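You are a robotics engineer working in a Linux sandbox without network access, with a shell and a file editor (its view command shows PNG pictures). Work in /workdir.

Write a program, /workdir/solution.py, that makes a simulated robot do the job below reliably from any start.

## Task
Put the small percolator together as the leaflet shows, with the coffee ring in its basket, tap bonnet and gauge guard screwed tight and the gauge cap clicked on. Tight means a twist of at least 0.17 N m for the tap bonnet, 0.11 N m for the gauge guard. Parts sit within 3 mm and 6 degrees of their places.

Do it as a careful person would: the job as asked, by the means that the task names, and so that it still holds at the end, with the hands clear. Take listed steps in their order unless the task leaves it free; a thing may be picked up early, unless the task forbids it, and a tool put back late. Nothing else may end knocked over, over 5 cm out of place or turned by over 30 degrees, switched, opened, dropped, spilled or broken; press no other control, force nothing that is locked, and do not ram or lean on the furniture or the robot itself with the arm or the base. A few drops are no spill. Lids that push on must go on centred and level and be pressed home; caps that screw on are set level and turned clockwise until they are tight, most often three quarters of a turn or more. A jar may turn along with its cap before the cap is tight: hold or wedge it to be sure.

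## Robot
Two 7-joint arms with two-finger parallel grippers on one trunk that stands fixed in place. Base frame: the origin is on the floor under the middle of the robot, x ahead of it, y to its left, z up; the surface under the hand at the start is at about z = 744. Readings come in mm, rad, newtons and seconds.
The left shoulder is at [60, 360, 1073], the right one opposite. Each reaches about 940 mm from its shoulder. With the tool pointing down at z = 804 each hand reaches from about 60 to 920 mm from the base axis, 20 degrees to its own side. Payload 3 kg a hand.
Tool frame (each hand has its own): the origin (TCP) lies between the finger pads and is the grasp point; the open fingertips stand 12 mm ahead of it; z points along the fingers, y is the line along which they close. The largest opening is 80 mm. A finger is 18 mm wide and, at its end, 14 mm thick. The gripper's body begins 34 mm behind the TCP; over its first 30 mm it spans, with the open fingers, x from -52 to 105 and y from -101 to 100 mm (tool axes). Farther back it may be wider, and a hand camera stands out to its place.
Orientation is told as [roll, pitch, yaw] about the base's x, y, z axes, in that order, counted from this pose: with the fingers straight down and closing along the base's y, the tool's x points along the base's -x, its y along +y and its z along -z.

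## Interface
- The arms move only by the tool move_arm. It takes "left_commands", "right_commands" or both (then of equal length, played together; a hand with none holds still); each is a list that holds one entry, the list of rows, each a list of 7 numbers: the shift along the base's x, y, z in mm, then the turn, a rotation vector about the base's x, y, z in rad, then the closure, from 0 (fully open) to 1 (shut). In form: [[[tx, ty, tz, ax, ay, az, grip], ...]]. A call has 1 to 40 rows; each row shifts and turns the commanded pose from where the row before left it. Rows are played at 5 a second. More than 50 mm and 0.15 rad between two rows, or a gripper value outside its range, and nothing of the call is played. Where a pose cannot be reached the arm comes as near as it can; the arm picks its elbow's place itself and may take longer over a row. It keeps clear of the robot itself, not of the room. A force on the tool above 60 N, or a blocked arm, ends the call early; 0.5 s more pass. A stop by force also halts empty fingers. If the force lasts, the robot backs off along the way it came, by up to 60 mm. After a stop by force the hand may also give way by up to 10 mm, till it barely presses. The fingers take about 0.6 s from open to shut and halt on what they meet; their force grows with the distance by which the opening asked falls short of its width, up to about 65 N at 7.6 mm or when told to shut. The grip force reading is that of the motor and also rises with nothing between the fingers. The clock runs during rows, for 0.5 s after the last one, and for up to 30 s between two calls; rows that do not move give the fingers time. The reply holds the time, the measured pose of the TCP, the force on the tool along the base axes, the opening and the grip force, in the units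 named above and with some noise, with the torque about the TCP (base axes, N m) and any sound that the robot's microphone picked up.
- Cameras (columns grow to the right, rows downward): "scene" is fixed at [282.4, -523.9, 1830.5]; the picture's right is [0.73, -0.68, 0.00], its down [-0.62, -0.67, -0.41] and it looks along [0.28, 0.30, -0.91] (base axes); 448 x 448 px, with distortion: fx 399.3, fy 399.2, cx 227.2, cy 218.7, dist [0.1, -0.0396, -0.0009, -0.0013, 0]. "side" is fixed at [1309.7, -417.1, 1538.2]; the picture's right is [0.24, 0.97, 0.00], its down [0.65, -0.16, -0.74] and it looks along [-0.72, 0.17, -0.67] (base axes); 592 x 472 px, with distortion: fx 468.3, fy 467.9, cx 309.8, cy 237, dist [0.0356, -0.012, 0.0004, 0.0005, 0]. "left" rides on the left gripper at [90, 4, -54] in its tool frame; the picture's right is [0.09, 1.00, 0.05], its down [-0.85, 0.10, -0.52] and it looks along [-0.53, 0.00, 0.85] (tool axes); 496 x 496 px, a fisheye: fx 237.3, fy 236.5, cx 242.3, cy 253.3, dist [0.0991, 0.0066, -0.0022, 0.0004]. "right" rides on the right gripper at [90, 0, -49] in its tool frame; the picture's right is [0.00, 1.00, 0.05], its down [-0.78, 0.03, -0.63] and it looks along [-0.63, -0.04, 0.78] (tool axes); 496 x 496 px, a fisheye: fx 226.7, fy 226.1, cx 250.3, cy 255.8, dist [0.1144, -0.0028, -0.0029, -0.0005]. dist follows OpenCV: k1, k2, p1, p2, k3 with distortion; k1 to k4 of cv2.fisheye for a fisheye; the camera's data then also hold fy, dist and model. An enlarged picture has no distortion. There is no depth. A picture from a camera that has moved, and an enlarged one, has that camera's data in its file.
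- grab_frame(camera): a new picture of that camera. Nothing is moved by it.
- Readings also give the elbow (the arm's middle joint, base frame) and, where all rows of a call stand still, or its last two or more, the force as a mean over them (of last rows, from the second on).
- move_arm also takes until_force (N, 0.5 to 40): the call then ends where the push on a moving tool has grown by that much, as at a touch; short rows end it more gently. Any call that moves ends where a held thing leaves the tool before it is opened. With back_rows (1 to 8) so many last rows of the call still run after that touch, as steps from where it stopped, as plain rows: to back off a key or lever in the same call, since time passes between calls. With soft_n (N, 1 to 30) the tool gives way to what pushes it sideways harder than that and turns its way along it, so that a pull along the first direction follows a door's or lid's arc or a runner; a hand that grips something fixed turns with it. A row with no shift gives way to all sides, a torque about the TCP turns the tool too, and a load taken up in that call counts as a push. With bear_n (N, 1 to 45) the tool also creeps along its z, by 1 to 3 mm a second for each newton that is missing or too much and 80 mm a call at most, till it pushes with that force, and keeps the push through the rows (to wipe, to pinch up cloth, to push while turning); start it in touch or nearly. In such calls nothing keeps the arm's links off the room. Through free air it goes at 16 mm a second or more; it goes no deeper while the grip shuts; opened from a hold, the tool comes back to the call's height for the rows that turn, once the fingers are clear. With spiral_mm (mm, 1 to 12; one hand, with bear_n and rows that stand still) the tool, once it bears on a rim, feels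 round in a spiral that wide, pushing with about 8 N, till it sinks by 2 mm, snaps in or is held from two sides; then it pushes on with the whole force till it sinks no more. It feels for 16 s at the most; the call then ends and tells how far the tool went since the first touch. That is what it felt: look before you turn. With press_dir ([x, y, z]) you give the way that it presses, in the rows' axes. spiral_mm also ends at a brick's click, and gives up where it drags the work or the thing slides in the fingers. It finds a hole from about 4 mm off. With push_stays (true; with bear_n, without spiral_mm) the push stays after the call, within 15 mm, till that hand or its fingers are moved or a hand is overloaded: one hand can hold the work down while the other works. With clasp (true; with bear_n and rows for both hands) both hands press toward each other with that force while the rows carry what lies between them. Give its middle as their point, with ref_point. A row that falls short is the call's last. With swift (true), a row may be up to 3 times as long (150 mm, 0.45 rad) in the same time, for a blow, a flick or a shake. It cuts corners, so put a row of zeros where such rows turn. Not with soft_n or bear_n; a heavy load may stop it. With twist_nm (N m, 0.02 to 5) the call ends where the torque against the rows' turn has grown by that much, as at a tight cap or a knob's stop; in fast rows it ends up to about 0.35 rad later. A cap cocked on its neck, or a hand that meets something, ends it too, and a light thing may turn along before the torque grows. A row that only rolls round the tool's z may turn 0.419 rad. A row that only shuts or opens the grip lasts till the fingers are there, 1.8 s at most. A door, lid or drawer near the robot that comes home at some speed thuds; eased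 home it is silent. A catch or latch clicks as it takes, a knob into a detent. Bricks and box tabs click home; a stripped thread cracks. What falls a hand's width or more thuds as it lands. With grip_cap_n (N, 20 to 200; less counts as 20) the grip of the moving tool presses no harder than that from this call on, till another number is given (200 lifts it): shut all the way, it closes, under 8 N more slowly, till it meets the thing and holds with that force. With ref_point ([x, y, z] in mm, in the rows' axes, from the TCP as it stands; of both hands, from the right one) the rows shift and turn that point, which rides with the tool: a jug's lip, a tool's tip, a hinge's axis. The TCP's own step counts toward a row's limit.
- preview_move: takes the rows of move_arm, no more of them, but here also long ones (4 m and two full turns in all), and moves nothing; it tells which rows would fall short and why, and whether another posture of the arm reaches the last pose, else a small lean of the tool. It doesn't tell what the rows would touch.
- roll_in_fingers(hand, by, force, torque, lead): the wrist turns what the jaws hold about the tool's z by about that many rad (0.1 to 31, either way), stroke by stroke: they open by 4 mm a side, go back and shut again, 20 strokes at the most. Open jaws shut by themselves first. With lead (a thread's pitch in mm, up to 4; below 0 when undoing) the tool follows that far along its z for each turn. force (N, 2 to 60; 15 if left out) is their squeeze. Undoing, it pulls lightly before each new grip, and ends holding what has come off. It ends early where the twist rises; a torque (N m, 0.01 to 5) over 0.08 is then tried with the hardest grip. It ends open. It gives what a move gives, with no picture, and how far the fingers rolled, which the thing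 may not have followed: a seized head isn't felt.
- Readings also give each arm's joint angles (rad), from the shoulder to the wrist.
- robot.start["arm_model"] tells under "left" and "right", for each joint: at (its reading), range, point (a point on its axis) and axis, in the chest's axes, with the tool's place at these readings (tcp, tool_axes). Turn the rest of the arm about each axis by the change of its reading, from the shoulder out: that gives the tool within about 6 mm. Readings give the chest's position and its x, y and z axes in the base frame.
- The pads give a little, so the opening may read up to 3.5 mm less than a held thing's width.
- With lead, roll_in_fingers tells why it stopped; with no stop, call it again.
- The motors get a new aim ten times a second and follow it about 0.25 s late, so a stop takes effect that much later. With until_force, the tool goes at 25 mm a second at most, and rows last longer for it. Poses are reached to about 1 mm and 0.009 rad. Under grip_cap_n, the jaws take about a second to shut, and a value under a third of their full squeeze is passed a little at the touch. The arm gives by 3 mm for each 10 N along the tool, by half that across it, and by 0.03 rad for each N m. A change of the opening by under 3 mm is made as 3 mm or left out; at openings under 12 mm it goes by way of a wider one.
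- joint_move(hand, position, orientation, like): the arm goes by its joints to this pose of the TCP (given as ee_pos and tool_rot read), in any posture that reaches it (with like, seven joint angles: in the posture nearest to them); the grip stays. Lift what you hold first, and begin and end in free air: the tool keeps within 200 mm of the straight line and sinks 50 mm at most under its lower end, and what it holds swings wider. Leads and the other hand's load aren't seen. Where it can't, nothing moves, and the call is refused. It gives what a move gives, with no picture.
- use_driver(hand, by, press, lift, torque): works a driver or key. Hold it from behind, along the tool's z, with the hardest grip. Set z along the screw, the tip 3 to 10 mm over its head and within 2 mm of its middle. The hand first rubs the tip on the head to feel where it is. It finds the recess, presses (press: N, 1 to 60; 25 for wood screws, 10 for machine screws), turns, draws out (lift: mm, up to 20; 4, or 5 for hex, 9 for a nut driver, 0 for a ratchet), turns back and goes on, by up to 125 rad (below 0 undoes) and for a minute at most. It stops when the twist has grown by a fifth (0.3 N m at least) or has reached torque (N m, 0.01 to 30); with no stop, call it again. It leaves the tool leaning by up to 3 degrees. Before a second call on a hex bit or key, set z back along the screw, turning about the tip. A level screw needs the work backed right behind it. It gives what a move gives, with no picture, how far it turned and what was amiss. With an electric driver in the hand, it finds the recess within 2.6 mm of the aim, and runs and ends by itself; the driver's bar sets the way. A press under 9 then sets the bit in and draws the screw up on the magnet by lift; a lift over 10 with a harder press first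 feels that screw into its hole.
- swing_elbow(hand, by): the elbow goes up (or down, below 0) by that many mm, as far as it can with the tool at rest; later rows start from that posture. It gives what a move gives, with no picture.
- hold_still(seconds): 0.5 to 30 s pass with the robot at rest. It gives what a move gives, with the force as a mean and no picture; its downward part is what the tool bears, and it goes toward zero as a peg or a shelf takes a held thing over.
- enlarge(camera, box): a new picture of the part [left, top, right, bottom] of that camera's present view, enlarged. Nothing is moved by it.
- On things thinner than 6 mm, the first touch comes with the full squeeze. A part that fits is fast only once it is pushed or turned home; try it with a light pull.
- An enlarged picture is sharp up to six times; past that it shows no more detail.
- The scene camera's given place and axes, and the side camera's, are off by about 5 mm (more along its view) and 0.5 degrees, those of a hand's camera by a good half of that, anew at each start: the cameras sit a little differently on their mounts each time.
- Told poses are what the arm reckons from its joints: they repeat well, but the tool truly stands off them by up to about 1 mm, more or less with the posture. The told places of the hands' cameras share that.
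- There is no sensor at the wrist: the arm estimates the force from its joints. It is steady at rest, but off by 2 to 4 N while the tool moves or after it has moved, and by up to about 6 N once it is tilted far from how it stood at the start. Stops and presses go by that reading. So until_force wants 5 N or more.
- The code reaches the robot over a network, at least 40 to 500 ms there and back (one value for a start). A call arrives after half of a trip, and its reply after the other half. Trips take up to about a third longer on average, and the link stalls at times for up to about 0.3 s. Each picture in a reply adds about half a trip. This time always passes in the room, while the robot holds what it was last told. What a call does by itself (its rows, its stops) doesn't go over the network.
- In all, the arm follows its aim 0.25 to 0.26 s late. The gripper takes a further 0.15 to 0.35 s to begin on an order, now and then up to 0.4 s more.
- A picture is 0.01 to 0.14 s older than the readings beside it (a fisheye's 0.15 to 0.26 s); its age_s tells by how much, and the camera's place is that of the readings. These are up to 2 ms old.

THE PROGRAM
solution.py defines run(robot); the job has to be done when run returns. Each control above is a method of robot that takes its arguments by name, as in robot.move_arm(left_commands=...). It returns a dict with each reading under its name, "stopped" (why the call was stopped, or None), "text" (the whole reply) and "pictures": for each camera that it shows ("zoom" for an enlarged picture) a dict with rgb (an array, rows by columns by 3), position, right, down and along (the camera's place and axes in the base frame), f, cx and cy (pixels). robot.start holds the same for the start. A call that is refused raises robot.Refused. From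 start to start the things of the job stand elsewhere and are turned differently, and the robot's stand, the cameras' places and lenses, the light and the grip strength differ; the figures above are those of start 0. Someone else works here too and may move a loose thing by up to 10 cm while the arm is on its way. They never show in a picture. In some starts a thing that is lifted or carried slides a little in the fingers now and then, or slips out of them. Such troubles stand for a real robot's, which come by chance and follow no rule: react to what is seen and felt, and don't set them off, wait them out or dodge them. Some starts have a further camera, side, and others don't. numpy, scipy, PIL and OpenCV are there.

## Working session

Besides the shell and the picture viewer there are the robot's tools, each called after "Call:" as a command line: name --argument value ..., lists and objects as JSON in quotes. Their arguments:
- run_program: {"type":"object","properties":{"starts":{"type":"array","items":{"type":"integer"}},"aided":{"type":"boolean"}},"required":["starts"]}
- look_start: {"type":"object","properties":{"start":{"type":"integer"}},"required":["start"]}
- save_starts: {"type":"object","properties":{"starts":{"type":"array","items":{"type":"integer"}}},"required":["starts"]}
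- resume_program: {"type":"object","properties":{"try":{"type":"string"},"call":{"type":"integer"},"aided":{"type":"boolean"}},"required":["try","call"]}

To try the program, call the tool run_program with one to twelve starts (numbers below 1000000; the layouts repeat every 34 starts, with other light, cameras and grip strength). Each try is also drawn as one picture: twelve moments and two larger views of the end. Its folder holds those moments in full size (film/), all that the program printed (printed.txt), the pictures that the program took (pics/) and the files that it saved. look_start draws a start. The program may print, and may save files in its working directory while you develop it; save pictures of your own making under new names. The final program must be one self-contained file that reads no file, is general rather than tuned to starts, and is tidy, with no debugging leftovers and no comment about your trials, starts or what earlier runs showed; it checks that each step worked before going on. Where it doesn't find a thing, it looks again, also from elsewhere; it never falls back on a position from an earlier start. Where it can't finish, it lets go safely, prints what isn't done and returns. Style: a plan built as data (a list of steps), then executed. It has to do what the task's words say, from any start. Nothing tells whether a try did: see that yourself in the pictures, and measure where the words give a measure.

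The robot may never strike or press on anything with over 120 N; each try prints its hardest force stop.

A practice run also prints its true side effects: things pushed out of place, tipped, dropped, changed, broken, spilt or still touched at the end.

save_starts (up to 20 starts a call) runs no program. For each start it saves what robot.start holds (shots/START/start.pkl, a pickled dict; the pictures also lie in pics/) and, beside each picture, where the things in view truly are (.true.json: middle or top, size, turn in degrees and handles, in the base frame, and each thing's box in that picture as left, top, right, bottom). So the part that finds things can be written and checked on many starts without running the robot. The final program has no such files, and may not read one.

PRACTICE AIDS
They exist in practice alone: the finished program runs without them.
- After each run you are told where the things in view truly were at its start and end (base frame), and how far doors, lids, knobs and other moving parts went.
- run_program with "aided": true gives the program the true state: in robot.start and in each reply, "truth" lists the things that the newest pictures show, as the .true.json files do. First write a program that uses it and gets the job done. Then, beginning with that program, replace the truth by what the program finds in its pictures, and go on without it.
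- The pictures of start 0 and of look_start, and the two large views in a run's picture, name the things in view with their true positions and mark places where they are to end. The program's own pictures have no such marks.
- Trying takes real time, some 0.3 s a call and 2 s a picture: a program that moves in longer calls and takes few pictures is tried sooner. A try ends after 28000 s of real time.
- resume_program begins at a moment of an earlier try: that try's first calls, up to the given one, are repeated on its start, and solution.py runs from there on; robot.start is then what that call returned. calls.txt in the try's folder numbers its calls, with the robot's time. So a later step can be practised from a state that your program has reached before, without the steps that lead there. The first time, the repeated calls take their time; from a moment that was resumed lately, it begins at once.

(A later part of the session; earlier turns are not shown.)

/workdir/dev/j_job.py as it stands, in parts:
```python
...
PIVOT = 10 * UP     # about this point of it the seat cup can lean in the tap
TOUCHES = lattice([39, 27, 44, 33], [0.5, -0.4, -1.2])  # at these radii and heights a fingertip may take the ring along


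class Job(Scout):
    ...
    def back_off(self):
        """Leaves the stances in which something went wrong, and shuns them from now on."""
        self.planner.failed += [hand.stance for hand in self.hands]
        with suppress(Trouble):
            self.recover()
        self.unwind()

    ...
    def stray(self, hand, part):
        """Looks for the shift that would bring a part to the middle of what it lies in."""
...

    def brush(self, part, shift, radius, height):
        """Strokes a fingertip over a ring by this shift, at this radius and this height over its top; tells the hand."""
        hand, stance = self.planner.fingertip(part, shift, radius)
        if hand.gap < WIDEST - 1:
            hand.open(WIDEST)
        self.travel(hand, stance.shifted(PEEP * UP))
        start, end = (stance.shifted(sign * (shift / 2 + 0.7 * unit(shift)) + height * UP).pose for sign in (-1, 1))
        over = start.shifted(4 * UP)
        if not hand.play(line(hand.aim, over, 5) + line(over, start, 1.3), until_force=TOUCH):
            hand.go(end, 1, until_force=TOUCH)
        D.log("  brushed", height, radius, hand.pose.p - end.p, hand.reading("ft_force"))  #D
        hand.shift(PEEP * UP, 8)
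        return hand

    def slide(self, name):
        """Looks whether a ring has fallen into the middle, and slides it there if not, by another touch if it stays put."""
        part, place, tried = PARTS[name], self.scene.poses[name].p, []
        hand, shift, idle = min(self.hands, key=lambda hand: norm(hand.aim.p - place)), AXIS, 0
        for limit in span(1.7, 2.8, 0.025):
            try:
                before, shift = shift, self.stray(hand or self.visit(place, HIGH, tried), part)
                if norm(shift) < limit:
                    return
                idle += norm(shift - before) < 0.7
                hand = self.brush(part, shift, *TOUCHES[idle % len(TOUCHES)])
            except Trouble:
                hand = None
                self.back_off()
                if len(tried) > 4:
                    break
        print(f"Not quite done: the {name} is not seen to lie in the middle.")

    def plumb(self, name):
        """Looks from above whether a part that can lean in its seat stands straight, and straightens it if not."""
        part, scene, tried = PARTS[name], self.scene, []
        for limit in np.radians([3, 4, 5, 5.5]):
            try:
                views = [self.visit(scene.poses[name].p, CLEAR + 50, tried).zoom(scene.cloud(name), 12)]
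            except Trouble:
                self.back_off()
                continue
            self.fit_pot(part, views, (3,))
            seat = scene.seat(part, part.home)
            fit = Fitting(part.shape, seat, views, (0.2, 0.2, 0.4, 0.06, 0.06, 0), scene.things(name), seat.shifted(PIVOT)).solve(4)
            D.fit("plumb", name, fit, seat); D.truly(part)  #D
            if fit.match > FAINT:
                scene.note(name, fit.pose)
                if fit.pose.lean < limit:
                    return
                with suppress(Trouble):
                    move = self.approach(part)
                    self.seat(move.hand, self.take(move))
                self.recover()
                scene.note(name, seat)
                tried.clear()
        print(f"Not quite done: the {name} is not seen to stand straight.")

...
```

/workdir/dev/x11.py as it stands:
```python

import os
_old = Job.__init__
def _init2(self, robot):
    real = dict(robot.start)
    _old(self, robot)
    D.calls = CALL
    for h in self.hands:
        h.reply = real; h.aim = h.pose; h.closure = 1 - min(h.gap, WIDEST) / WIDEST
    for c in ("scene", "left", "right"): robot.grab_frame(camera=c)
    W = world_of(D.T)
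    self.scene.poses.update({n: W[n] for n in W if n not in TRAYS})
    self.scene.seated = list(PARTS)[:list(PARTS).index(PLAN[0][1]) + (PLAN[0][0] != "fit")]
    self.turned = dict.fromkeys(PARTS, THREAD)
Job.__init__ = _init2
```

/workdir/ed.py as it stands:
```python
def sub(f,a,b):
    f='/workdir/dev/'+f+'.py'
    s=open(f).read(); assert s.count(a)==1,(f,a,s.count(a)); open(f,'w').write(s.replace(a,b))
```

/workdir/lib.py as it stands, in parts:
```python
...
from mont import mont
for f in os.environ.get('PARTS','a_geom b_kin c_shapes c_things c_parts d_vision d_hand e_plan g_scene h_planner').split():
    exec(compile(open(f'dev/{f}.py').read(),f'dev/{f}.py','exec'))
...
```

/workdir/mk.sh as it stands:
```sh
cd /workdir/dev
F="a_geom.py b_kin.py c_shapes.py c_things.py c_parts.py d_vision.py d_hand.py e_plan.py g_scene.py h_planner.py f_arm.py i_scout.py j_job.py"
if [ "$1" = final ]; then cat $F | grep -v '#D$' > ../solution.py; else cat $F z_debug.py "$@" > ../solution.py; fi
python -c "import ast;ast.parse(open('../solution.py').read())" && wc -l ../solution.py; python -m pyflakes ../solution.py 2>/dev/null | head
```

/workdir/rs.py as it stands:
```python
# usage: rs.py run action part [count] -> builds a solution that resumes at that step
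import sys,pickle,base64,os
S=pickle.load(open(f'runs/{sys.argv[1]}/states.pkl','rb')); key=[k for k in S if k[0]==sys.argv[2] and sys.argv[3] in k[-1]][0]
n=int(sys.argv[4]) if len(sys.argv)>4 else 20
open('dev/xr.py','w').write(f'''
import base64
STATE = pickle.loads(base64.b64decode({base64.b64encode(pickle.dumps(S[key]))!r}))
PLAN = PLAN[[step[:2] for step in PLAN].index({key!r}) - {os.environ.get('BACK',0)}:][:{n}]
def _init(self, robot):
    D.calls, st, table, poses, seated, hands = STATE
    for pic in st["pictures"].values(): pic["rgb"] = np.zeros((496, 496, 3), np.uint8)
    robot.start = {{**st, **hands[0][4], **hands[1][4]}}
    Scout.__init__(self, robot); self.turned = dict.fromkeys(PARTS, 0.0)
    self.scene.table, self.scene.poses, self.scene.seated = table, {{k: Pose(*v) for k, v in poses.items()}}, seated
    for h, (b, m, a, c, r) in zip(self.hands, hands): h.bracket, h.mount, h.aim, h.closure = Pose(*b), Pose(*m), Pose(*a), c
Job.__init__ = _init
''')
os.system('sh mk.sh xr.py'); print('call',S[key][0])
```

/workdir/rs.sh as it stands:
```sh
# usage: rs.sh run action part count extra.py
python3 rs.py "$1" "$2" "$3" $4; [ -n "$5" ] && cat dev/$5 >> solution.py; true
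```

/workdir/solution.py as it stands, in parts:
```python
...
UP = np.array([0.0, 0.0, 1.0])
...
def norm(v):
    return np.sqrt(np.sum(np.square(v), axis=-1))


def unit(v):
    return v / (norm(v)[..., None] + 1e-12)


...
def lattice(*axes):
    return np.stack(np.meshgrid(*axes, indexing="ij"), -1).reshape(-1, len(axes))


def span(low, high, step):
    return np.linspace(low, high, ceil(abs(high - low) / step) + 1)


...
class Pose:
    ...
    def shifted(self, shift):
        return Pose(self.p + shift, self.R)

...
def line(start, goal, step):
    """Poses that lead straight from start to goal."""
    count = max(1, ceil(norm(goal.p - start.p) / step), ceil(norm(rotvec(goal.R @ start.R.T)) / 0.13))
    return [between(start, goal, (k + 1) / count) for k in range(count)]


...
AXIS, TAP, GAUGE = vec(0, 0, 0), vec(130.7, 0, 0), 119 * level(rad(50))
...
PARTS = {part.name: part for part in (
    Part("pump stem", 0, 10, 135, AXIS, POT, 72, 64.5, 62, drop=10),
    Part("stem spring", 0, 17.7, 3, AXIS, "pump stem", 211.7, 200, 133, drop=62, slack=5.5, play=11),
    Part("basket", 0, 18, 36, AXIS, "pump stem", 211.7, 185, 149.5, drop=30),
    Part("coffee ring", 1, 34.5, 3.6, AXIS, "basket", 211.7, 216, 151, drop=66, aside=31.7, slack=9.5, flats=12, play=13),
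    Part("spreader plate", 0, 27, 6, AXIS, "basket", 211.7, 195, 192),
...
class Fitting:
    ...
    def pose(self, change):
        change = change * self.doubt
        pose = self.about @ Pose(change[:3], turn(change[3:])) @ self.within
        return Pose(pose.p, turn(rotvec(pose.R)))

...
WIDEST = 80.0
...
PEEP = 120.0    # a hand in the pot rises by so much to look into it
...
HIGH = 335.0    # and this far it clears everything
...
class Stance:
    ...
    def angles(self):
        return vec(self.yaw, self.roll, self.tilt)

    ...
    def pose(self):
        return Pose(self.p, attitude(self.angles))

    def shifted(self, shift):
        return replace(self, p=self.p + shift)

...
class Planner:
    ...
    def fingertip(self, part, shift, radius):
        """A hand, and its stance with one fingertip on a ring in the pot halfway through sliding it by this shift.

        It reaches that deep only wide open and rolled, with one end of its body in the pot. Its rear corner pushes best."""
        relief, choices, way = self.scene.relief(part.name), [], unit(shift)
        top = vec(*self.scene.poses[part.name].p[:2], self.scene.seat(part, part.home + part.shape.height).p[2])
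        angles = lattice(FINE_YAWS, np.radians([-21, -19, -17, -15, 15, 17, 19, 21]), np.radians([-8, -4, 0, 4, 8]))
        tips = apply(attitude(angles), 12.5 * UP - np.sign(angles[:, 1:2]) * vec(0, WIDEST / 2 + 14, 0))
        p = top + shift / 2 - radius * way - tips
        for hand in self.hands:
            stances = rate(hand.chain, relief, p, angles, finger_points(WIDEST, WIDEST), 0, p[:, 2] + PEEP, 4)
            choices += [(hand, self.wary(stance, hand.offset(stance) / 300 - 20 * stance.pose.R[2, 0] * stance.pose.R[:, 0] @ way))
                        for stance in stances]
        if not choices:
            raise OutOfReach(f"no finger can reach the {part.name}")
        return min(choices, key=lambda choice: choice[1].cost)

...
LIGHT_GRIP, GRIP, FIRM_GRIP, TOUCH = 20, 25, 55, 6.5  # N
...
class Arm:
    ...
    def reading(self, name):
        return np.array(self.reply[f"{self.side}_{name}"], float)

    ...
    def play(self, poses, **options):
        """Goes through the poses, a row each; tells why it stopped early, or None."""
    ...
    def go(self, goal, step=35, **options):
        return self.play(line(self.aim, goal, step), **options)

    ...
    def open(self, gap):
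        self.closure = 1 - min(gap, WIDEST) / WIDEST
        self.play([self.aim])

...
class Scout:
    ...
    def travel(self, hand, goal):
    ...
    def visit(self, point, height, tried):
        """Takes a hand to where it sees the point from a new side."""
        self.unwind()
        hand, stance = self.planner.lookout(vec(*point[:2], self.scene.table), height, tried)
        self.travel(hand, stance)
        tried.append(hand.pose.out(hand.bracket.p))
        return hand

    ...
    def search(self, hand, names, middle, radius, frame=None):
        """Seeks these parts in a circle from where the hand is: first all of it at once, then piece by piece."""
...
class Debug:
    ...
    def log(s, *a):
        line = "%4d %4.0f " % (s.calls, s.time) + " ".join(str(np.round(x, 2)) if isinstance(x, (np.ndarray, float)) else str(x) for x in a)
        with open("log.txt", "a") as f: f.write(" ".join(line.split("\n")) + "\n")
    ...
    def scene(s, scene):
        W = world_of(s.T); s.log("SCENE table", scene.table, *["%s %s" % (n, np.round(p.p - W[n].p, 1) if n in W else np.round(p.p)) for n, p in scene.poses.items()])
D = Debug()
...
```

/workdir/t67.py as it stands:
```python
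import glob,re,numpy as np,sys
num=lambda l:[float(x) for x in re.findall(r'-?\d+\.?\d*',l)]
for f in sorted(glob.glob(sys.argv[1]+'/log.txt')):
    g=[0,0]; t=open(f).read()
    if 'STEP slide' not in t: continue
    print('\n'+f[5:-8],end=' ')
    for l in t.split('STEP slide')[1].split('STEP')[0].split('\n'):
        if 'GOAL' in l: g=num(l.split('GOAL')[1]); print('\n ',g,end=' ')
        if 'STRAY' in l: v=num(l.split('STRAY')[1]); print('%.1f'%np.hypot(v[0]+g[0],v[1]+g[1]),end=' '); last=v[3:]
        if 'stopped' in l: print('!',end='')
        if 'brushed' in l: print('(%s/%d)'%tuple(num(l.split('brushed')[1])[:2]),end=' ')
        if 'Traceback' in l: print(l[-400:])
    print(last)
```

Call:
resume_program --try "079_start3009" --call 162 --aided true

```text
start 3009: the program ran to its end; ended at 1693 s after 536 calls; force stops 0; side effects: none; picture: runs/084_start3009/film.png
truly, at the start (base frame, mm): pump stem middle [738.0, 148.0, 820.0], turned 48.0 degrees; stem spring middle [667.0, 106.0, 753.0], turned 72.0 degrees; coffee basket middle [661.0, 231.0, 769.0], turned -77.0 degrees; coffee filter ring middle [632.0, -411.0, 754.0], turned 44.0 degrees; spreader plate middle [559.0, 126.0, 753.0], turned -115.0 degrees; percolator lid middle [764.0, -483.0, 768.0], turned 125.0 degrees; tap seat cup middle [551.0, 302.0, 764.0], turned -116.0 degrees; tap spring middle [519.0, 310.0, 752.0], turned 135.0 degrees; sight tube middle [717.0, -376.0, 808.0], turned 138.0 degrees; tap bonnet middle [553.0, 231.0, 761.0], turned -2.0 degrees; gauge guard middle [793.0, -332.0, 807.0], turned -152.0 degrees; gauge cap middle [598.0, -530.0, 757.0], turned -106.0 degrees; small percolator middle [713.0, -179.0, 853.0], turned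 -95.0 degrees; basket tray middle [619.0, 186.0, 747.0], turned -88.0 degrees; lid tray middle [711.0, -465.0, 753.0], turned -85.0 degrees
truly, at the end (base frame, mm): pump stem middle [741.0, -181.0, 878.0], turned 47.0 degrees; coffee basket middle [742.0, -181.0, 914.0], turned -98.0 degrees; coffee filter ring middle [742.0, -181.0, 902.0], turned 44.0 degrees; spreader plate middle [559.0, 126.0, 753.0], turned -115.0 degrees; percolator lid middle [764.0, -483.0, 768.0], turned 125.0 degrees; tap seat cup middle [551.0, 302.0, 764.0], turned -116.0 degrees; tap spring middle [519.0, 310.0, 752.0], turned 135.0 degrees; sight tube middle [717.0, -376.0, 808.0], turned 138.0 degrees; tap bonnet middle [553.0, 231.0, 761.0], turned -2.0 degrees; gauge guard middle [793.0, -332.0, 807.0], turned -152.0 degrees; gauge cap middle [598.0, -530.0, 757.0], turned -106.0 degrees
Not quite done: the coffee ring is not seen to lie in the middle.
Not quite done: the coffee ring is not seen to lie in the middle.
```

```bash
cd /workdir; python3 t67.py "runs/084*"
```

```text
084_start3009 
  [0.0, 0.0] 7.2 (0.5/39) 6.6 (0.5/39) 5.5 (0.5/39) 3.8 (0.5/39) 3.7 (-0.4/39) 3.8 (-1.2/39) 1.8 
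  [-3.0, 3.0] 2.4 (0.5/39) 1.6 
  [1.0, 0.0] 3.3 (0.5/39) 2.5 (0.5/39) 2.5 (-0.4/39) 2.3 (-1.2/39) 2.2 !(0.5/27) 2.3 !(-0.4/27) 2.3 !(-1.2/27) 2.3 (0.5/44) 2.3 (-0.4/44) 2.1 (-1.2/44) 1.4 
  [-2.0, -3.5] 4.7 (0.5/39) 4.4 (-0.4/39) 4.3 (-1.2/39) 4.3 (0.5/27) 4.4 (-0.4/27) 4.4 !(-1.2/27) 4.3 (0.5/44) 4.5 (-0.4/44) 4.5 (-1.2/44) 4.5 (0.5/33) 4.3 (-0.4/33) 4.2 (-1.2/33) 4.2 (0.5/39) 4.2 (-0.4/39) 4.1 (-1.2/39) 4.0 (0.5/27) 4.1 (-0.4/27) 4.0 (-1.2/27) 4.0 (0.5/44) 4.1 !(-0.4/44) 3.9 !(-1.2/44) 3.9 (0.5/33) 4.0 (-0.4/33) 4.0 !(-1.2/33) 4.0 (0.5/39) 4.0 (-0.4/39) 4.0 (-1.2/39) 4.0 (0.5/27) 3.9 (-0.4/27) 3.9 (-1.2/27) 4.0 (0.5/44) 3.9 (-0.4/44) 3.9 (-1.2/44) 3.9 (0.5/33) 3.9 !(-0.4/33) 3.9 !(-1.2/33) 3.9 (0.5/39) 3.8 (-0.4/39) 3.9 (-1.2/39) 3.9 (0.5/27) 3.9 (-0.4/27) 3.9 !(-1.2/27) 4.0 (0.5/44) 3.9 (-0.4/44) 3.9 (-1.2/44) 
  [0.0, 1.0] 0.9 
  [3.5, -2.0] 4.2 (0.5/39) 3.8 (-0.4/39) 3.6 (-1.2/39) 3.6 (0.5/27) 3.7 (-0.4/27) 3.8 (-1.2/27) 6.1 !(-1.2/27) 6.1 (0.5/44) 4.4 (0.5/44) 4.3 (-0.4/44) 4.0 (-1.2/44) 4.1 (0.5/33) 4.1 (-0.4/33) 4.0 !(-1.2/33) 4.0 (0.5/39) 3.9 (-0.4/39) 3.8 !(-1.2/39) 3.8 (0.5/27) 6.3 (0.5/27) 4.7 (0.5/27) 5.1 (-0.4/27) 5.8 (-0.4/27) 5.5 !(-1.2/27) 5.6 (0.5/44) 5.7 (-0.4/44) 4.0 (-0.4/44) 3.9 (-1.2/44) 3.9 (0.5/33) 3.7 (-0.4/33) 3.8 !(-1.2/33) 3.7 (0.5/39) 3.7 !(-0.4/39) 3.5 (-1.2/39) 3.7 (0.5/27) 3.8 (-0.4/27) 3.8 (-1.2/27) 3.9 (0.5/44) 3.9 (-0.4/44) 3.7 !(-1.2/44) 3.6 (0.5/33) 3.8 !(-0.4/33) 3.8 !(-1.2/33) 3.7 (0.5/39) 3.8 (-0.4/39) 3.7 !(-1.2/39) 
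  [0.0, 0.0] 0.4 [742.0, -181.0, 914.0, 742.0, -181.0, 902.0]
```

```bash
cd /workdir && grep "brushed\|GOAL\|travel\|STRAY" runs/084*/log.txt | tr -s ' ' | sed 's/^ *[0-9]* [0-9]* //; s/travel right \[[^]]*\]//; s/travel left \[[^]]*\]/L/; s/\.0,/,/g' | awk '/STRAY/{print $0; next}{printf "%s ",$0}' | sed -n 1,36p | cut -c1-170
```

```text
GOAL (0, 0) STRAY [6.08 3.93] 0.8 [740, -181, 914.0] [734, -185, 902.0]
 [175. 19. -4.] brushed 0.5 39.0 [-1.72 -0.43 -0.47] [-0.1 1.4 0.8] STRAY [5.36 3.77] 0.79 [741, -180, 914.0] [735, -184, 902.0]
 [180. 19. -4.] brushed 0.5 39.0 [ 0.36 -0.09 0.43] [-0.6 0.7 1.2] STRAY [4.61 3.09] 0.75 [741, -180, 914.0] [736, -183, 902.0]
 [180. 19. -4.] brushed 0.5 39.0 [0.56 0.08 0.23] [-0.7 1. 0.6] STRAY [2.95 2.33] 0.75 [741, -180, 914.0] [738, -183, 902.0]
 [180. 19. -4.] brushed 0.5 39.0 [-0.23 -0.7 0.63] [-0.8 0.7 -0.4] STRAY [2.89 2.32] 0.77 [741, -180, 914.0] [738, -183, 902.0]
 [190. 15. 0.] brushed -0.4 39.0 [-0.81 -1.91 1.15] [-1.9 -1. 0.9] STRAY [3.02 2.34] 0.74 [741, -180, 914.0] [738, -183, 902.0]
 [180. 19. -4.] brushed -1.2 39.0 [ 0.19 -0.37 1.83] [-1.8 -1.3 3.4] STRAY [ 1.01 -1.49] 0.76 [741, -180, 914.0] [740, -179, 902.0]
GOAL (-3, 3) STRAY [ 1.06 -1.59] 0.75 [741, -180, 914.0] [740, -179, 902.0]
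 [180. 15. 4.] brushed 0.5 39.0 [1.18 0.61 0.38] [ 3.5 -0.5 0.7] STRAY [ 1.85 -1.87] 0.74 [740, -180, 914.0] [738, -178, 902.0]
GOAL (1, 0) STRAY [ 1.77 -1.87] 0.78 [740, -180, 914.0] [738, -178, 902.0]
 [120. 15. 0.] brushed 0.5 39.0 [-0.09 -0.56 0.15] [-1.3 2.7 2.4] STRAY [ 1.22 -1.23] 0.77 [741, -181, 914.0] [740, -180, 902.0]
 [120. 15. 0.] brushed 0.5 39.0 [-0.63 -1.25 0.25] [-0.2 2.5 -0.2] STRAY [ 1.17 -1.24] 0.76 [742, -181, 914.0] [740, -180, 902.0]
 [120. 15. 0.] brushed -0.4 39.0 [-0.56 0.34 1.45] [-4.8 0.8 3.1] STRAY [ 1.01 -1.18] 0.77 [741, -181, 914.0] [740, -179, 902.0]
 [120. 15. 0.] brushed -1.2 39.0 [-0.45 0.15 2.15] [-3.8 2.6 6.8] STRAY [ 0.83 -1.29] 0.77 [741, -181, 914.0] [741, -180, 902.0]
 [170. -17. -8.] brushed 0.5 27.0 [-3.5 0.68 2.17] [-2.7 2.5 1.8] STRAY [ 0.73 -1.5 ] 0.69 [741, -181, 914.0] [740, -179, 902.0]
 [170. -17. -8.] brushed -0.4 27.0 [-3.08 2.22 2.77] [-1.8 -0.3 2.8] STRAY [ 0.74 -1.56] 0.71 [742, -181, 914.0] [741, -179, 902.0]
 [165. -17. -8.] brushed -1.2 27.0 [-1.75 1.68 4.07] [0.8 1.9 1.6] STRAY [ 0.76 -1.49] 0.7 [742, -181, 914.0] [741, -179, 902.0]
 [175. -19. -4.] brushed 0.5 44.0 [-0.67 0.86 0.13] [-1.9 1.4 0. ] STRAY [ 0.68 -1.64] 0.71 [742, -181, 914.0] [741, -179, 902.0]
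 [170. -19. -4.] brushed -0.4 44.0 [-0.62 -0.62 1.23] [-1.4 3. -0.1] STRAY [ 0.5 -1.4] 0.69 [742, -181, 914.0] [741, -179, 902.0]
 [175. -19. -4.] brushed -1.2 44.0 [-0.46 0.08 1.43] [-4.9 1.9 5.1] STRAY [ 0.13 -0.82] 0.73 [742, -181, 914.0] [741, -180, 902.0]
GOAL (-2, -3.5) STRAY [ 0.08 -0.75] 0.72 [742, -181, 914.0] [741, -180, 902.0]
 [100. -17. -4.] brushed 0.5 39.0 [-0.47 -1.12 0.79] [-0.2 1.5 1. ] STRAY [-0.09 -0.42] 0.74 [741, -182, 914.0] [741, -181, 902.0]
 [ 95. -17. -4.] brushed -0.4 39.0 [0.32 0.95 2.39] [1. 3.7 3.6] STRAY [-0.12 -0.19] 0.74 [740, -182, 914.0] [740, -181, 902.0]
 [35. 15. -4.] brushed -1.2 39.0 [1.77 1.76 2.78] [0. 4.6 5.4] STRAY [ 0.33 -0.51] 0.71 [740, -182, 914.0] [740, -181, 902.0]
 [45. 17. -8.] brushed 0.5 27.0 [-0.01 0.59 2.17] [1.2 4.7 2.8] STRAY [ 0.22 -0.5 ] 0.74 [740, -182, 914.0] [740, -181, 902.0]
 [40. 17. -8.] brushed -0.4 27.0 [0.87 1.44 2.67] [1.1 5.3 7.2] STRAY [ 0.2 -0.55] 0.74 [740, -182, 914.0] [740, -181, 902.0]
 [45. 17. -8.] brushed -1.2 27.0 [2.02 5.71 2.07] [-1.4 1.3 1.3] STRAY [ 0.26 -0.45] 0.74 [740, -182, 914.0] [740, -181, 902.0]
 [30. 19. -4.] brushed 0.5 44.0 [ 1.25 -0.4 0.63] [0.9 1.4 1.1] STRAY [ 0.26 -0.64] 0.75 [740, -182, 914.0] [740, -181, 902.0]
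 [25. 19. -4.] brushed -0.4 44.0 [-0.43 0.66 0.63] [ 0.3 2.9 -0.5] STRAY [ 0.27 -0.64] 0.76 [740, -182, 914.0] [740, -181, 902.0]
 [25. 19. -4.] brushed -1.2 44.0 [-0.23 1.42 2.93] [-0.3 3.6 4.5] STRAY [ 0.29 -0.62] 0.77 [740, -181, 914.0] [740, -181, 902.0]
 [40. 17. -8.] brushed 0.5 33.0 [1.3 0.28 1.87] [0.2 4.1 5.4] STRAY [ 0.28 -0.45] 0.73 [740, -181, 914.0] [740, -181, 902.0]
 [40. 17. -8.] brushed -0.4 33.0 [0.66 1.44 2.17] [0.5 4. 6.1] STRAY [ 0.27 -0.37] 0.74 [740, -181, 914.0] [740, -181, 902.0]
 [40. 17. -8.] brushed -1.2 33.0 [0.19 1.67 2.77] [0.3 5.3 5.6] STRAY [ 0.23 -0.32] 0.74 [740, -181, 914.0] [740, -181, 902.0]
 [40. 17. -4.] brushed 0.5 39.0 [0.8 0.29 1.49] [1. 4. 3.7] STRAY [ 0.26 -0.28] 0.72 [740, -182, 914.0] [740, -181, 902.0]
 [40. 17. -4.] brushed -0.4 39.0 [-0.04 1.01 1.89] [0.5 3.5 5.2] STRAY [ 0.23 -0.22] 0.7 [740, -182, 914.0] [740, -181, 902.0]
 [40. 17. -4.] brushed -1.2 39.0 [0.78 1.71 2.09] [2.9 4.6 6.2] STRAY [ 0.17 -0.1 ] 0.73 [740, -181, 914.0] [740, -181, 902.0]
```

```bash
cd /workdir && python3 - <<'E'
from ed import sub
s=open('dev/j_job.py').read()
a=s.index('    def brush(self'); b=s.index('    def plumb(self')
s=s[:a]+'''    def brush(self, part, shift, radius, height):
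        """Strokes a fingertip over a ring by this shift, down to this height; tells the hand and how far it was held up."""
        hand, stance = self.planner.fingertip(part, shift, radius)
        if hand.gap < WIDEST - 1:
            hand.open(WIDEST)
        self.travel(hand, stance.shifted(PEEP * UP))
        half = shift / 2 + 1.2 * unit(shift)
        start, end = stance.pose.shifted((height + 0.8) * UP - half), stance.pose.shifted(height * UP + half)
        over = start.shifted(4 * UP)
        if not hand.play(line(hand.aim, over, 5) + line(over, start, 1.3), until_force=TOUCH):
            hand.go(end, 1, until_force=TOUCH)
        D.log("  brushed", height, radius, hand.pose.p - end.p, hand.reading("ft_force"))  #D
        borne = hand.pose.p[2] - end.p[2]
        hand.shift(PEEP * UP, 8)
        return hand, borne

    def slide(self, name):
        """Looks whether a ring has fallen into the middle, and slides it there if not; it follows the lightest touch best."""
        part, place, tried = PARTS[name], self.scene.poses[name].p, []
        hand, shift, height, idle = min(self.hands, key=lambda hand: norm(hand.aim.p - place)), AXIS, 0.0, 0
        for limit in span(1.7, 2.8, 0.03):
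            try:
                before, shift = shift, self.stray(hand or self.visit(place, HIGH, tried), part)
                if norm(shift) < limit:
                    return
                idle += norm(shift - before) < 0.4
                hand, borne = self.brush(part, shift, (38, 43, 30)[idle // 5 % 3], height)
                height = np.clip(height + 0.8 * (borne - 0.55), -2.5, 2.5)
            except Trouble:
                hand = None
                self.back_off()
                if len(tried) > 4:
                    break
        print(f"Not quite done: the {name} is not seen to lie in the middle.")

'''+s[b:]
open('dev/j_job.py','w').write(s)
sub('j_job','''TOUCHES = lattice([39, 27, 44, 33], [0.5, -0.4, -1.2])  # at these radii and heights a fingertip may take the ring along
''','')
sub('h_planner','''        p = top + shift / 2 - radius * way - tips
''','''        p = top + shift / 2 - radius * way - tips + 8 * np.abs(angles[:, 2:]) * UP
''')
E
sed -i "s/print('(%s\/%d)'%tuple(num(l.split('brushed')\[1\])\[:2\]),end=' ')/v=num(l.split('brushed')[1]); print('(%.1f\/%d e%.1f)'%(v[0],v[1],v[4]),end=' ')/" t67.py
sh rs.sh 080_start3009 slide "ring" 1 x11.py; echo "CALL = 162" >> solution.py; sed -i 's/span(1.7, 2.8, 0.03)/span(1.2, 1.8, 0.03)/' solution.py
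```

```text
2559 ../solution.py
call 148
```

Call:
resume_program --try "079_start3009" --call 162 --aided true

```text
start 3009: the program ran to its end; ended at 285 s after 35 calls; force stops 0; side effects: none; picture: runs/085_start3009/film.png
truly, at the start (base frame, mm): pump stem middle [738.0, 148.0, 820.0], turned 48.0 degrees; stem spring middle [667.0, 106.0, 753.0], turned 72.0 degrees; coffee basket middle [661.0, 231.0, 769.0], turned -77.0 degrees; coffee filter ring middle [632.0, -411.0, 754.0], turned 44.0 degrees; spreader plate middle [559.0, 126.0, 753.0], turned -115.0 degrees; percolator lid middle [764.0, -483.0, 768.0], turned 125.0 degrees; tap seat cup middle [551.0, 302.0, 764.0], turned -116.0 degrees; tap spring middle [519.0, 310.0, 752.0], turned 135.0 degrees; sight tube middle [717.0, -376.0, 808.0], turned 138.0 degrees; tap bonnet middle [553.0, 231.0, 761.0], turned -2.0 degrees; gauge guard middle [793.0, -332.0, 807.0], turned -152.0 degrees; gauge cap middle [598.0, -530.0, 757.0], turned -106.0 degrees; small percolator middle [713.0, -179.0, 853.0], turned -95.0 degrees; basket tray middle [619.0, 186.0, 747.0], turned -88.0 degrees; lid tray middle [711.0, -465.0, 753.0], turned -85.0 degrees
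truly, at the end (base frame, mm): pump stem middle [741.0, -181.0, 878.0], turned 47.0 degrees; coffee basket middle [742.0, -181.0, 914.0], turned -94.0 degrees; coffee filter ring middle [741.0, -181.0, 902.0], turned 48.0 degrees; spreader plate middle [559.0, 126.0, 753.0], turned -115.0 degrees; percolator lid middle [764.0, -483.0, 768.0], turned 125.0 degrees; tap seat cup middle [551.0, 302.0, 764.0], turned -116.0 degrees; tap spring middle [519.0, 310.0, 752.0], turned 135.0 degrees; sight tube middle [717.0, -376.0, 808.0], turned 138.0 degrees; tap bonnet middle [553.0, 231.0, 761.0], turned -2.0 degrees; gauge guard middle [793.0, -332.0, 807.0], turned -152.0 degrees; gauge cap middle [598.0, -530.0, 757.0], turned -106.0 degrees
```

```bash
cd /workdir; python3 t67.py "runs/085*"
```

```text
085_start3009 7.2 (0.0/38 e-0.5) 4.2 !(-0.9/38 e1.4) 3.7 (-0.2/38 e0.2) 3.6 !(-0.4/38 e1.7) 1.4 (0.5/38 e0.8) 0.9 [742.0, -181.0, 914.0, 741.0, -181.0, 902.0]
```

```bash
cd /workdir; sh rs.sh 080_start3009 slide "ring" 1 x11.py; echo "CALL = 263" >> solution.py; sed -i 's/span(1.7, 2.8, 0.03)/span(1.2, 1.8, 0.03)/' solution.py
```

```text
2559 ../solution.py
call 148
```

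Call:
resume_program --try "079_start3009" --call 263 --aided true

```text
start 3009: the program ran to its end; ended at 879 s after 115 calls; force stops 0; side effects: none; picture: runs/086_start3009/film.png
truly, at the start (base frame, mm): pump stem middle [738.0, 148.0, 820.0], turned 48.0 degrees; stem spring middle [667.0, 106.0, 753.0], turned 72.0 degrees; coffee basket middle [661.0, 231.0, 769.0], turned -77.0 degrees; coffee filter ring middle [632.0, -411.0, 754.0], turned 44.0 degrees; spreader plate middle [559.0, 126.0, 753.0], turned -115.0 degrees; percolator lid middle [764.0, -483.0, 768.0], turned 125.0 degrees; tap seat cup middle [551.0, 302.0, 764.0], turned -116.0 degrees; tap spring middle [519.0, 310.0, 752.0], turned 135.0 degrees; sight tube middle [717.0, -376.0, 808.0], turned 138.0 degrees; tap bonnet middle [553.0, 231.0, 761.0], turned -2.0 degrees; gauge guard middle [793.0, -332.0, 807.0], turned -152.0 degrees; gauge cap middle [598.0, -530.0, 757.0], turned -106.0 degrees; small percolator middle [713.0, -179.0, 853.0], turned -95.0 degrees; basket tray middle [619.0, 186.0, 747.0], turned -88.0 degrees; lid tray middle [711.0, -465.0, 753.0], turned -85.0 degrees
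truly, at the end (base frame, mm): pump stem middle [749.0, -183.0, 878.0], turned 55.0 degrees; coffee basket middle [749.0, -182.0, 914.0], turned -85.0 degrees; coffee filter ring middle [747.0, -184.0, 902.0], turned 53.0 degrees; spreader plate middle [559.0, 126.0, 753.0], turned -115.0 degrees; percolator lid middle [764.0, -483.0, 768.0], turned 125.0 degrees; tap seat cup middle [551.0, 302.0, 764.0], turned -116.0 degrees; tap spring middle [519.0, 310.0, 752.0], turned 135.0 degrees; sight tube middle [717.0, -376.0, 808.0], turned 138.0 degrees; tap bonnet middle [553.0, 231.0, 761.0], turned -2.0 degrees; gauge guard middle [793.0, -332.0, 807.0], turned -152.0 degrees; gauge cap middle [598.0, -530.0, 757.0], turned -106.0 degrees
Not quite done: the coffee ring is not seen to lie in the middle.
```

```bash
cd /workdir; python3 t67.py "runs/086*"
```

```text
086_start3009 5.3 (0.0/38 e0.8) 5.1 (0.2/38 e0.3) 4.2 (-0.1/38 e0.9) 3.7 (0.2/38 e0.6) 3.7 (0.3/38 e0.5) 3.6 (0.2/38 e-0.3) 3.5 (-0.5/38 e1.2) 3.7 (0.1/43 e-0.2) 3.6 (-0.5/43 e0.4) 3.4 (-0.7/43 e0.8) 3.4 (-0.4/43 e1.0) 2.8 (-0.1/43 e0.7) 3.0 (0.0/43 e0.9) 3.0 (0.3/30 e0.5) 2.7 (0.2/30 e0.0) 2.6 (-0.2/30 e1.1) 2.5 (0.3/30 e0.6) 2.5 (0.3/30 e-0.1) 2.4 (-0.2/38 e0.4) 2.4 (-0.3/38 e0.4) 2.5 (-0.4/38 e0.7) 2.6 (-0.3/38 e0.6) [749.0, -182.0, 914.0, 747.0, -184.0, 902.0]
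```

```bash
cd /workdir && sh mk.sh final && wc solution.py && grep -n "D\.\|#D" solution.py | head && python3 -m pyflakes solution.py 2>&1 | head; python3 -c "import ast;ast.parse(open('solution.py').read())"; diff final_v2.py solution.py | head -300
```

```text
2427 ../solution.py
  2427  15225 124592 solution.py
python3.13: No module named pyflakes
541c541
<     Part("stem spring", 0, 17.7, 3, AXIS, "pump stem", 211.7, 200, 133, drop=62, play=11),
---
>     Part("stem spring", 0, 17.7, 3, AXIS, "pump stem", 211.7, 200, 133, drop=62, slack=5.5, play=11),
1295c1295
<     def fingertip(self, part, shift):
---
>     def fingertip(self, part, shift, radius):
1298,1299c1298,1299
<         It reaches that deep only wide open and rolled, with one end of its body in the pot."""
<         relief, choices = self.scene.relief(part.name), []
---
>         It reaches that deep only wide open and rolled, with one end of its body in the pot. Its rear corner pushes best."""
>         relief, choices, way = self.scene.relief(part.name), [], unit(shift)
1301,1303c1301,1303
<         grid = lattice(FINE_YAWS, np.radians([-19, -17, -15, 15, 17, 19]), np.radians([-8, -4, 0, 4]), [30, 34, 38, 42])
<         tips = apply(attitude(grid[:, :3]), 12.5 * UP - np.sign(grid[:, 1:2]) * vec(0, WIDEST / 2 + 14, 0))
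<         p = top + shift / 2 - grid[:, 3:] * unit(shift) - tips
---
>         angles = lattice(FINE_YAWS, np.radians([-21, -19, -17, -15, 15, 17, 19, 21]), np.radians([-8, -4, 0, 4, 8]))
>         tips = apply(attitude(angles), 12.5 * UP - np.sign(angles[:, 1:2]) * vec(0, WIDEST / 2 + 14, 0))
>         p = top + shift / 2 - radius * way - tips + 8 * np.abs(angles[:, 2:]) * UP
1305,1306c1305,1307
<             stances = rate(hand.chain, relief, p, grid[:, :3], finger_points(WIDEST, WIDEST), 0, p[:, 2] + PEEP, 4)
<             choices += [(hand, self.wary(stance, hand.offset(stance) / 300)) for stance in stances]
---
>             stances = rate(hand.chain, relief, p, angles, finger_points(WIDEST, WIDEST), 0, p[:, 2] + PEEP, 4)
>             choices += [(hand, self.wary(stance, hand.offset(stance) / 300 - 20 * stance.pose.R[2, 0] * stance.pose.R[:, 0] @ way))
>                         for stance in stances]
2222a2224
>         scene.note(POT, scene.poses[POT].shifted((under.pose.p - scene.poses[onto.name].p) * (1, 1, 0)))
2226,2229c2228,2232
<     def brush(self, part, shift):
<         """Strokes a fingertip over a ring, lower and lower till it comes along and lies in the middle; tells the hand."""
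<         (hand, stance), height = self.planner.fingertip(part, shift), 0.5
<         hand.open(WIDEST)
---
>     def brush(self, part, shift, radius, height):
>         """Strokes a fingertip over a ring by this shift, down to this height; tells the hand and how far it was held up."""
>         hand, stance = self.planner.fingertip(part, shift, radius)
>         if hand.gap < WIDEST - 1:
>             hand.open(WIDEST)
2231,2240c2234,2241
<         for _ in range(10):
<             start, end = (stance.shifted(sign * (shift + unit(shift)) / 2 + height * UP).pose for sign in (-1, 1))
<             over = start.shifted(4 * UP)
<             stopped = hand.play(line(hand.aim, over, 5) + line(over, start, 1.3) + [start] + line(start, end, 1), until_force=TOUCH)
<             hand.shift(PEEP * UP, 8)
<             before, shift = shift, self.stray(hand, part)
<             if norm(shift) < 1.4:
<                 break
<             height += 1 if stopped else -0.8 * (norm(before - shift) < 1)
<         return hand
---
>         half = shift / 2 + 1.2 * unit(shift)
>         start, end = stance.pose.shifted((height + 0.8) * UP - half), stance.pose.shifted(height * UP + half)
>         over = start.shifted(4 * UP)
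>         if not hand.play(line(hand.aim, over, 5) + line(over, start, 1.3), until_force=TOUCH):
>             hand.go(end, 1, until_force=TOUCH)
>         borne = hand.pose.p[2] - end.p[2]
>         hand.shift(PEEP * UP, 8)
>         return hand, borne
2243c2244
<         """Looks whether a ring has fallen into the middle, and slides it there if not."""
---
>         """Looks whether a ring has fallen into the middle, and slides it there if not; it follows the lightest touch best."""
2245,2246c2246,2247
<         hand = min(self.hands, key=lambda hand: norm(hand.aim.p - place))
<         for limit in (1.9, 2.1, 2.6, 3.0):
---
>         hand, shift, height, idle = min(self.hands, key=lambda hand: norm(hand.aim.p - place)), AXIS, 0.0, 0
>         for limit in span(1.7, 2.8, 0.03):
2248c2249
<                 shift = self.stray(hand or self.visit(place, HIGH, tried), part)
---
>                 before, shift = shift, self.stray(hand or self.visit(place, HIGH, tried), part)
2251c2252,2254
<                 hand = self.brush(part, shift)
---
>                 idle += norm(shift - before) < 0.4
>                 hand, borne = self.brush(part, shift, (38, 43, 30)[idle // 5 % 3], height)
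>                 height = np.clip(height + 0.8 * (borne - 0.55), -2.5, 2.5)
2254a2258,2259
>                 if len(tried) > 4:
>                     break
2341,2342c2346,2347
<     def tighten(self, part, twist):
<         """Turns a part by short and firm strokes, with the pot held where it might turn along too soon; tells the hand.
---
>     def tighten(self, part, twist, hold):
>         """Turns a part by short and firm strokes, if asked with the pot held; tells the hand and whether the part is tight.
2344,2345c2349,2350
<         It is tight once it has twice borne well over this twist, or has borne that and dragged the pot round."""
<         scene, squeeze, felt, hold = self.scene, 620, [0.0], twist > DRAG
---
>         It is tight once it has twice borne well over this twist, or has borne that and dragged a pot round that cannot be held."""
>         scene, squeeze, felt = self.scene, 620, [0.0]
2354,2356c2359,2361
<                 if sorted(felt)[-2] > twist + 0.1 or felt[-1] > twist + 0.35 or swung and max(felt) > twist:
<                     return hand
<                 if norm(scene.poses[POT].p - pot.p) > 22:
---
>                 if sorted(felt)[-2] > twist + 0.1 or felt[-1] > twist + 0.35 or swung and hold and max(felt) > twist:
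>                     return hand, True
>                 if swung and not hold or norm(scene.poses[POT].p - pot.p) > 20:
2360,2361c2365
<             print(f"Not quite done: the {part.name} was not felt to be tight.")
<         return hand
---
>         return hand, False
2371,2372c2375,2380
<                 if self.inspect(self.tighten(part, twist), part, part.home):
<                     return
---
>                 for hold in [False] * (twist < DRAG) + [True]:
>                     hand, tight = self.tighten(part, twist, hold)
>                     if tight:
>                         break
>                 if self.inspect(hand, part, part.home):
>                     return tight or print(f"Not quite done: the {name} was not felt to be tight.")
```

```bash
cd /workdir && cp solution.py final_v3.py && rm -rf dev_old12 && cp -r dev dev_old12 && python3 - <<'E'
import ast,re
s=open('solution.py').read()
t=ast.parse(s)
names=set()
for n in ast.walk(t):
    if isinstance(n,(ast.FunctionDef,ast.ClassDef)): names.add(n.name)
for n in t.body:
    if isinstance(n,ast.Assign):
        for tg in n.targets:
            for m in ast.walk(tg):
                if isinstance(m,ast.Name): names.add(m.id)
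    if isinstance(n,(ast.Import,ast.ImportFrom)):
        for a in n.names: names.add(a.asname or a.name)
print([x for x in names if len(re.findall(r'\b'+re.escape(x)+r'\b',s))<2])
print([l for l in s.splitlines() if re.search(r'\bopen\(|np\.load|imread|imwrite|pickle',l) and 'hand.open' not in l and 'self.open' not in l])
print([l for l in s.splitlines() if '#' in l][:40])
E
sed -n 2340,2427p solution.py
```

```text
['__matmul__']
['    def open(self, gap):', '                        other.open(0)']
['# ---------------------------------------------------------------- geometry', '# ---------------------------------------------------------------- kinematics', '# ---------------------------------------------------------------- shapes', '# A piece tells its surface (cloud), the edges that show from an eye, as points and', '# tangents (edges), and which lines of sight it cuts (cuts).', '    tray: int            # the tray at which it is sought first', '    width: float         # its width between the fingers', '    bite: float          # how far over its foot the fingertips hold it', "    seat: np.ndarray     # its axis in the pot's frame", '    onto: str            # the thing on which it is centred', '    entry: float         # where it meets that thing', '    inside: float        # once it is this low, it has found its way in', '    home: float          # where it ends', '    drop: float = 2.0    # how far over its home it may be let go where the hand has no room', '    thread: float = 0.0  # how far it sinks as it is screwed on', '    push: bool = False   # it has to be pressed home', '    click: bool = False  # and clicks then', '    soft: bool = False   # it is of rubber: the fingers press it flat, and it slides home when twisted', '    tippy: bool = False  # it lies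 on its side as readily as it stands', '    aside: float = 0.0   # how far off its axis it is held', '    slack: float = 2.8   # how far off its place it can be found when it is in', '    flats: int = 0       # how many flats its wall has', '    play: float = 16.0   # by how much the fingers open wider to take it', '    swivel: float = 0.0  # the angle between its axis and the pads', '# ---------------------------------------------------------------- vision', 'FAINT, LIKELY, SEEN, SURE = 0.3, 0.35, 0.48, 0.6  # grades of how well a picture bears out a shape', '    match: float  # the share of the edges in sight that the pictures bear out', '    sight: float  # the share of the edges that are in sight', '    count: int = 0       # their number', "    colour: float = 1.0  # less than 1 if the shape's colours do not show", '    cross: float = 0.0   # the match of those edges that run across most of the others', '# ---------------------------------------------------------------- planning', 'EMPTY = 1.5     # shut fingers that are nearer to each other hold nothing', "PAD = 3.5       # the pads' middle lies this far ahead of the TCP", 'RELEASE = 8.0   # the fingers open by this much to let go', 'HOVER = 8.0     # a part is lined up this far over what it goes onto', 'PEEP = 120.0    # a hand in the pot rises by so much to look into it', 'CLEAR = 185.0   # this far over the table the hand clears all loose parts', 'HIGH = 335.0    # and this far it clears everything', '# Ever more awkward ways to take a part where there is little room, in degrees.']
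                    self.centre(hand, part, views)
                hand.play(line(hand.aim, arc(angle), 5) + [*map(arc, span(angle, 0, 0.145)[1:])])
                if look:
                    self.centre(hand, part, views)
                    hand.go(arc(0))

    def tighten(self, part, twist, hold):
        """Turns a part by short and firm strokes, if asked with the pot held; tells the hand and whether the part is tight.

        It is tight once it has twice borne well over this twist, or has borne that and dragged a pot round that cannot be held."""
        scene, squeeze, felt = self.scene, 620, [0.0]
        with (self.engaged(part, True, hold) as (hand, arc, sweep),
              self.pot_held(hand, [arc(0), arc(sweep)]) if hold else nullcontext() as held):
            pot = scene.poses[POT]
            for _ in range(20 + ceil(max(0, THREAD - self.turned[part.name]) / sweep)):
                angle = NUDGE if felt[-1] > STIFF else sweep
                felt.append(self.stroke(hand, part, [*map(arc, span(0, angle, 0.05))], squeeze / part.width)[0])
                self.centre(hand, part, [], not held)
                swung = heading(pot.R[:, 0] @ scene.poses[POT].R) > rad(4)
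                if sorted(felt)[-2] > twist + 0.1 or felt[-1] > twist + 0.35 or swung and hold and max(felt) > twist:
                    return hand, True
                if swung and not hold or norm(scene.poses[POT].p - pot.p) > 20:
                    break
                squeeze = min(squeeze + 110 * (0.1 < felt[-1] < twist + 0.13 or len(felt) > 5), 1150)
                hand.play(line(hand.aim, arc(angle), 5) + [*map(arc, span(angle, 0, 0.145)[1:])])
        return hand, False

    def screw(self, name, twist):
        """Screws a part tight, and makes sure that it sits at its place then."""
        part, reason = PARTS[name], "it did not screw down"
        self.planner.failed.clear()
        for _ in range(4):
            try:
                if self.turned[name] < THREAD - NUDGE:
                    self.run_down(part)
                for hold in [False] * (twist < DRAG) + [True]:
                    hand, tight = self.tighten(part, twist, hold)
                    if tight:
                        break
                if self.inspect(hand, part, part.home):
                    return tight or print(f"Not quite done: the {name} was not felt to be tight.")
            except Trouble as trouble:
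                reason = trouble
                self.back_off()
            self.scene.note(name, self.scene.seat(part, np.interp(self.turned[name], (0, THREAD), (part.rest, part.home))))
            with suppress(Trouble):
                self.find_pot([], 40)
        raise DeadEnd(reason)

    def withdraw(self):
        """Lets go safely and takes both hands clear."""
        with suppress(Trouble):
            self.recover()
        for hand in self.hands:
            with suppress(Trouble):
                self.park(hand)


PLAN = [
    ("survey",),
    ("fit", "pump stem"),
    ("fit", "stem spring"),
    ("fit", "basket"),
    ("fit", "coffee ring"),
    ("slide", "coffee ring"),
    ("fit", "spreader plate"),
    ("fit", "lid"),
    ("fit", "seat cup"),
    ("plumb", "seat cup"),
    ("fit", "tap spring"),
    ("fit", "bonnet"),
    ("screw", "bonnet", 0.17),
    ("fit", "gauge guard"),
    ("screw", "gauge guard", 0.11),
    ("fit", "sight tube"),
    ("fit", "gauge cap"),
]


def run(robot):
    job = Job(robot)
    for index, (action, *details) in enumerate(PLAN):
        try:
            getattr(job, action)(*details)
        except Trouble as trouble:
            print(f"Stopped: {trouble}. Not done: " + ", ".join(" ".join(step[:2]) for step in PLAN[index:]))
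            break
    job.withdraw()
```

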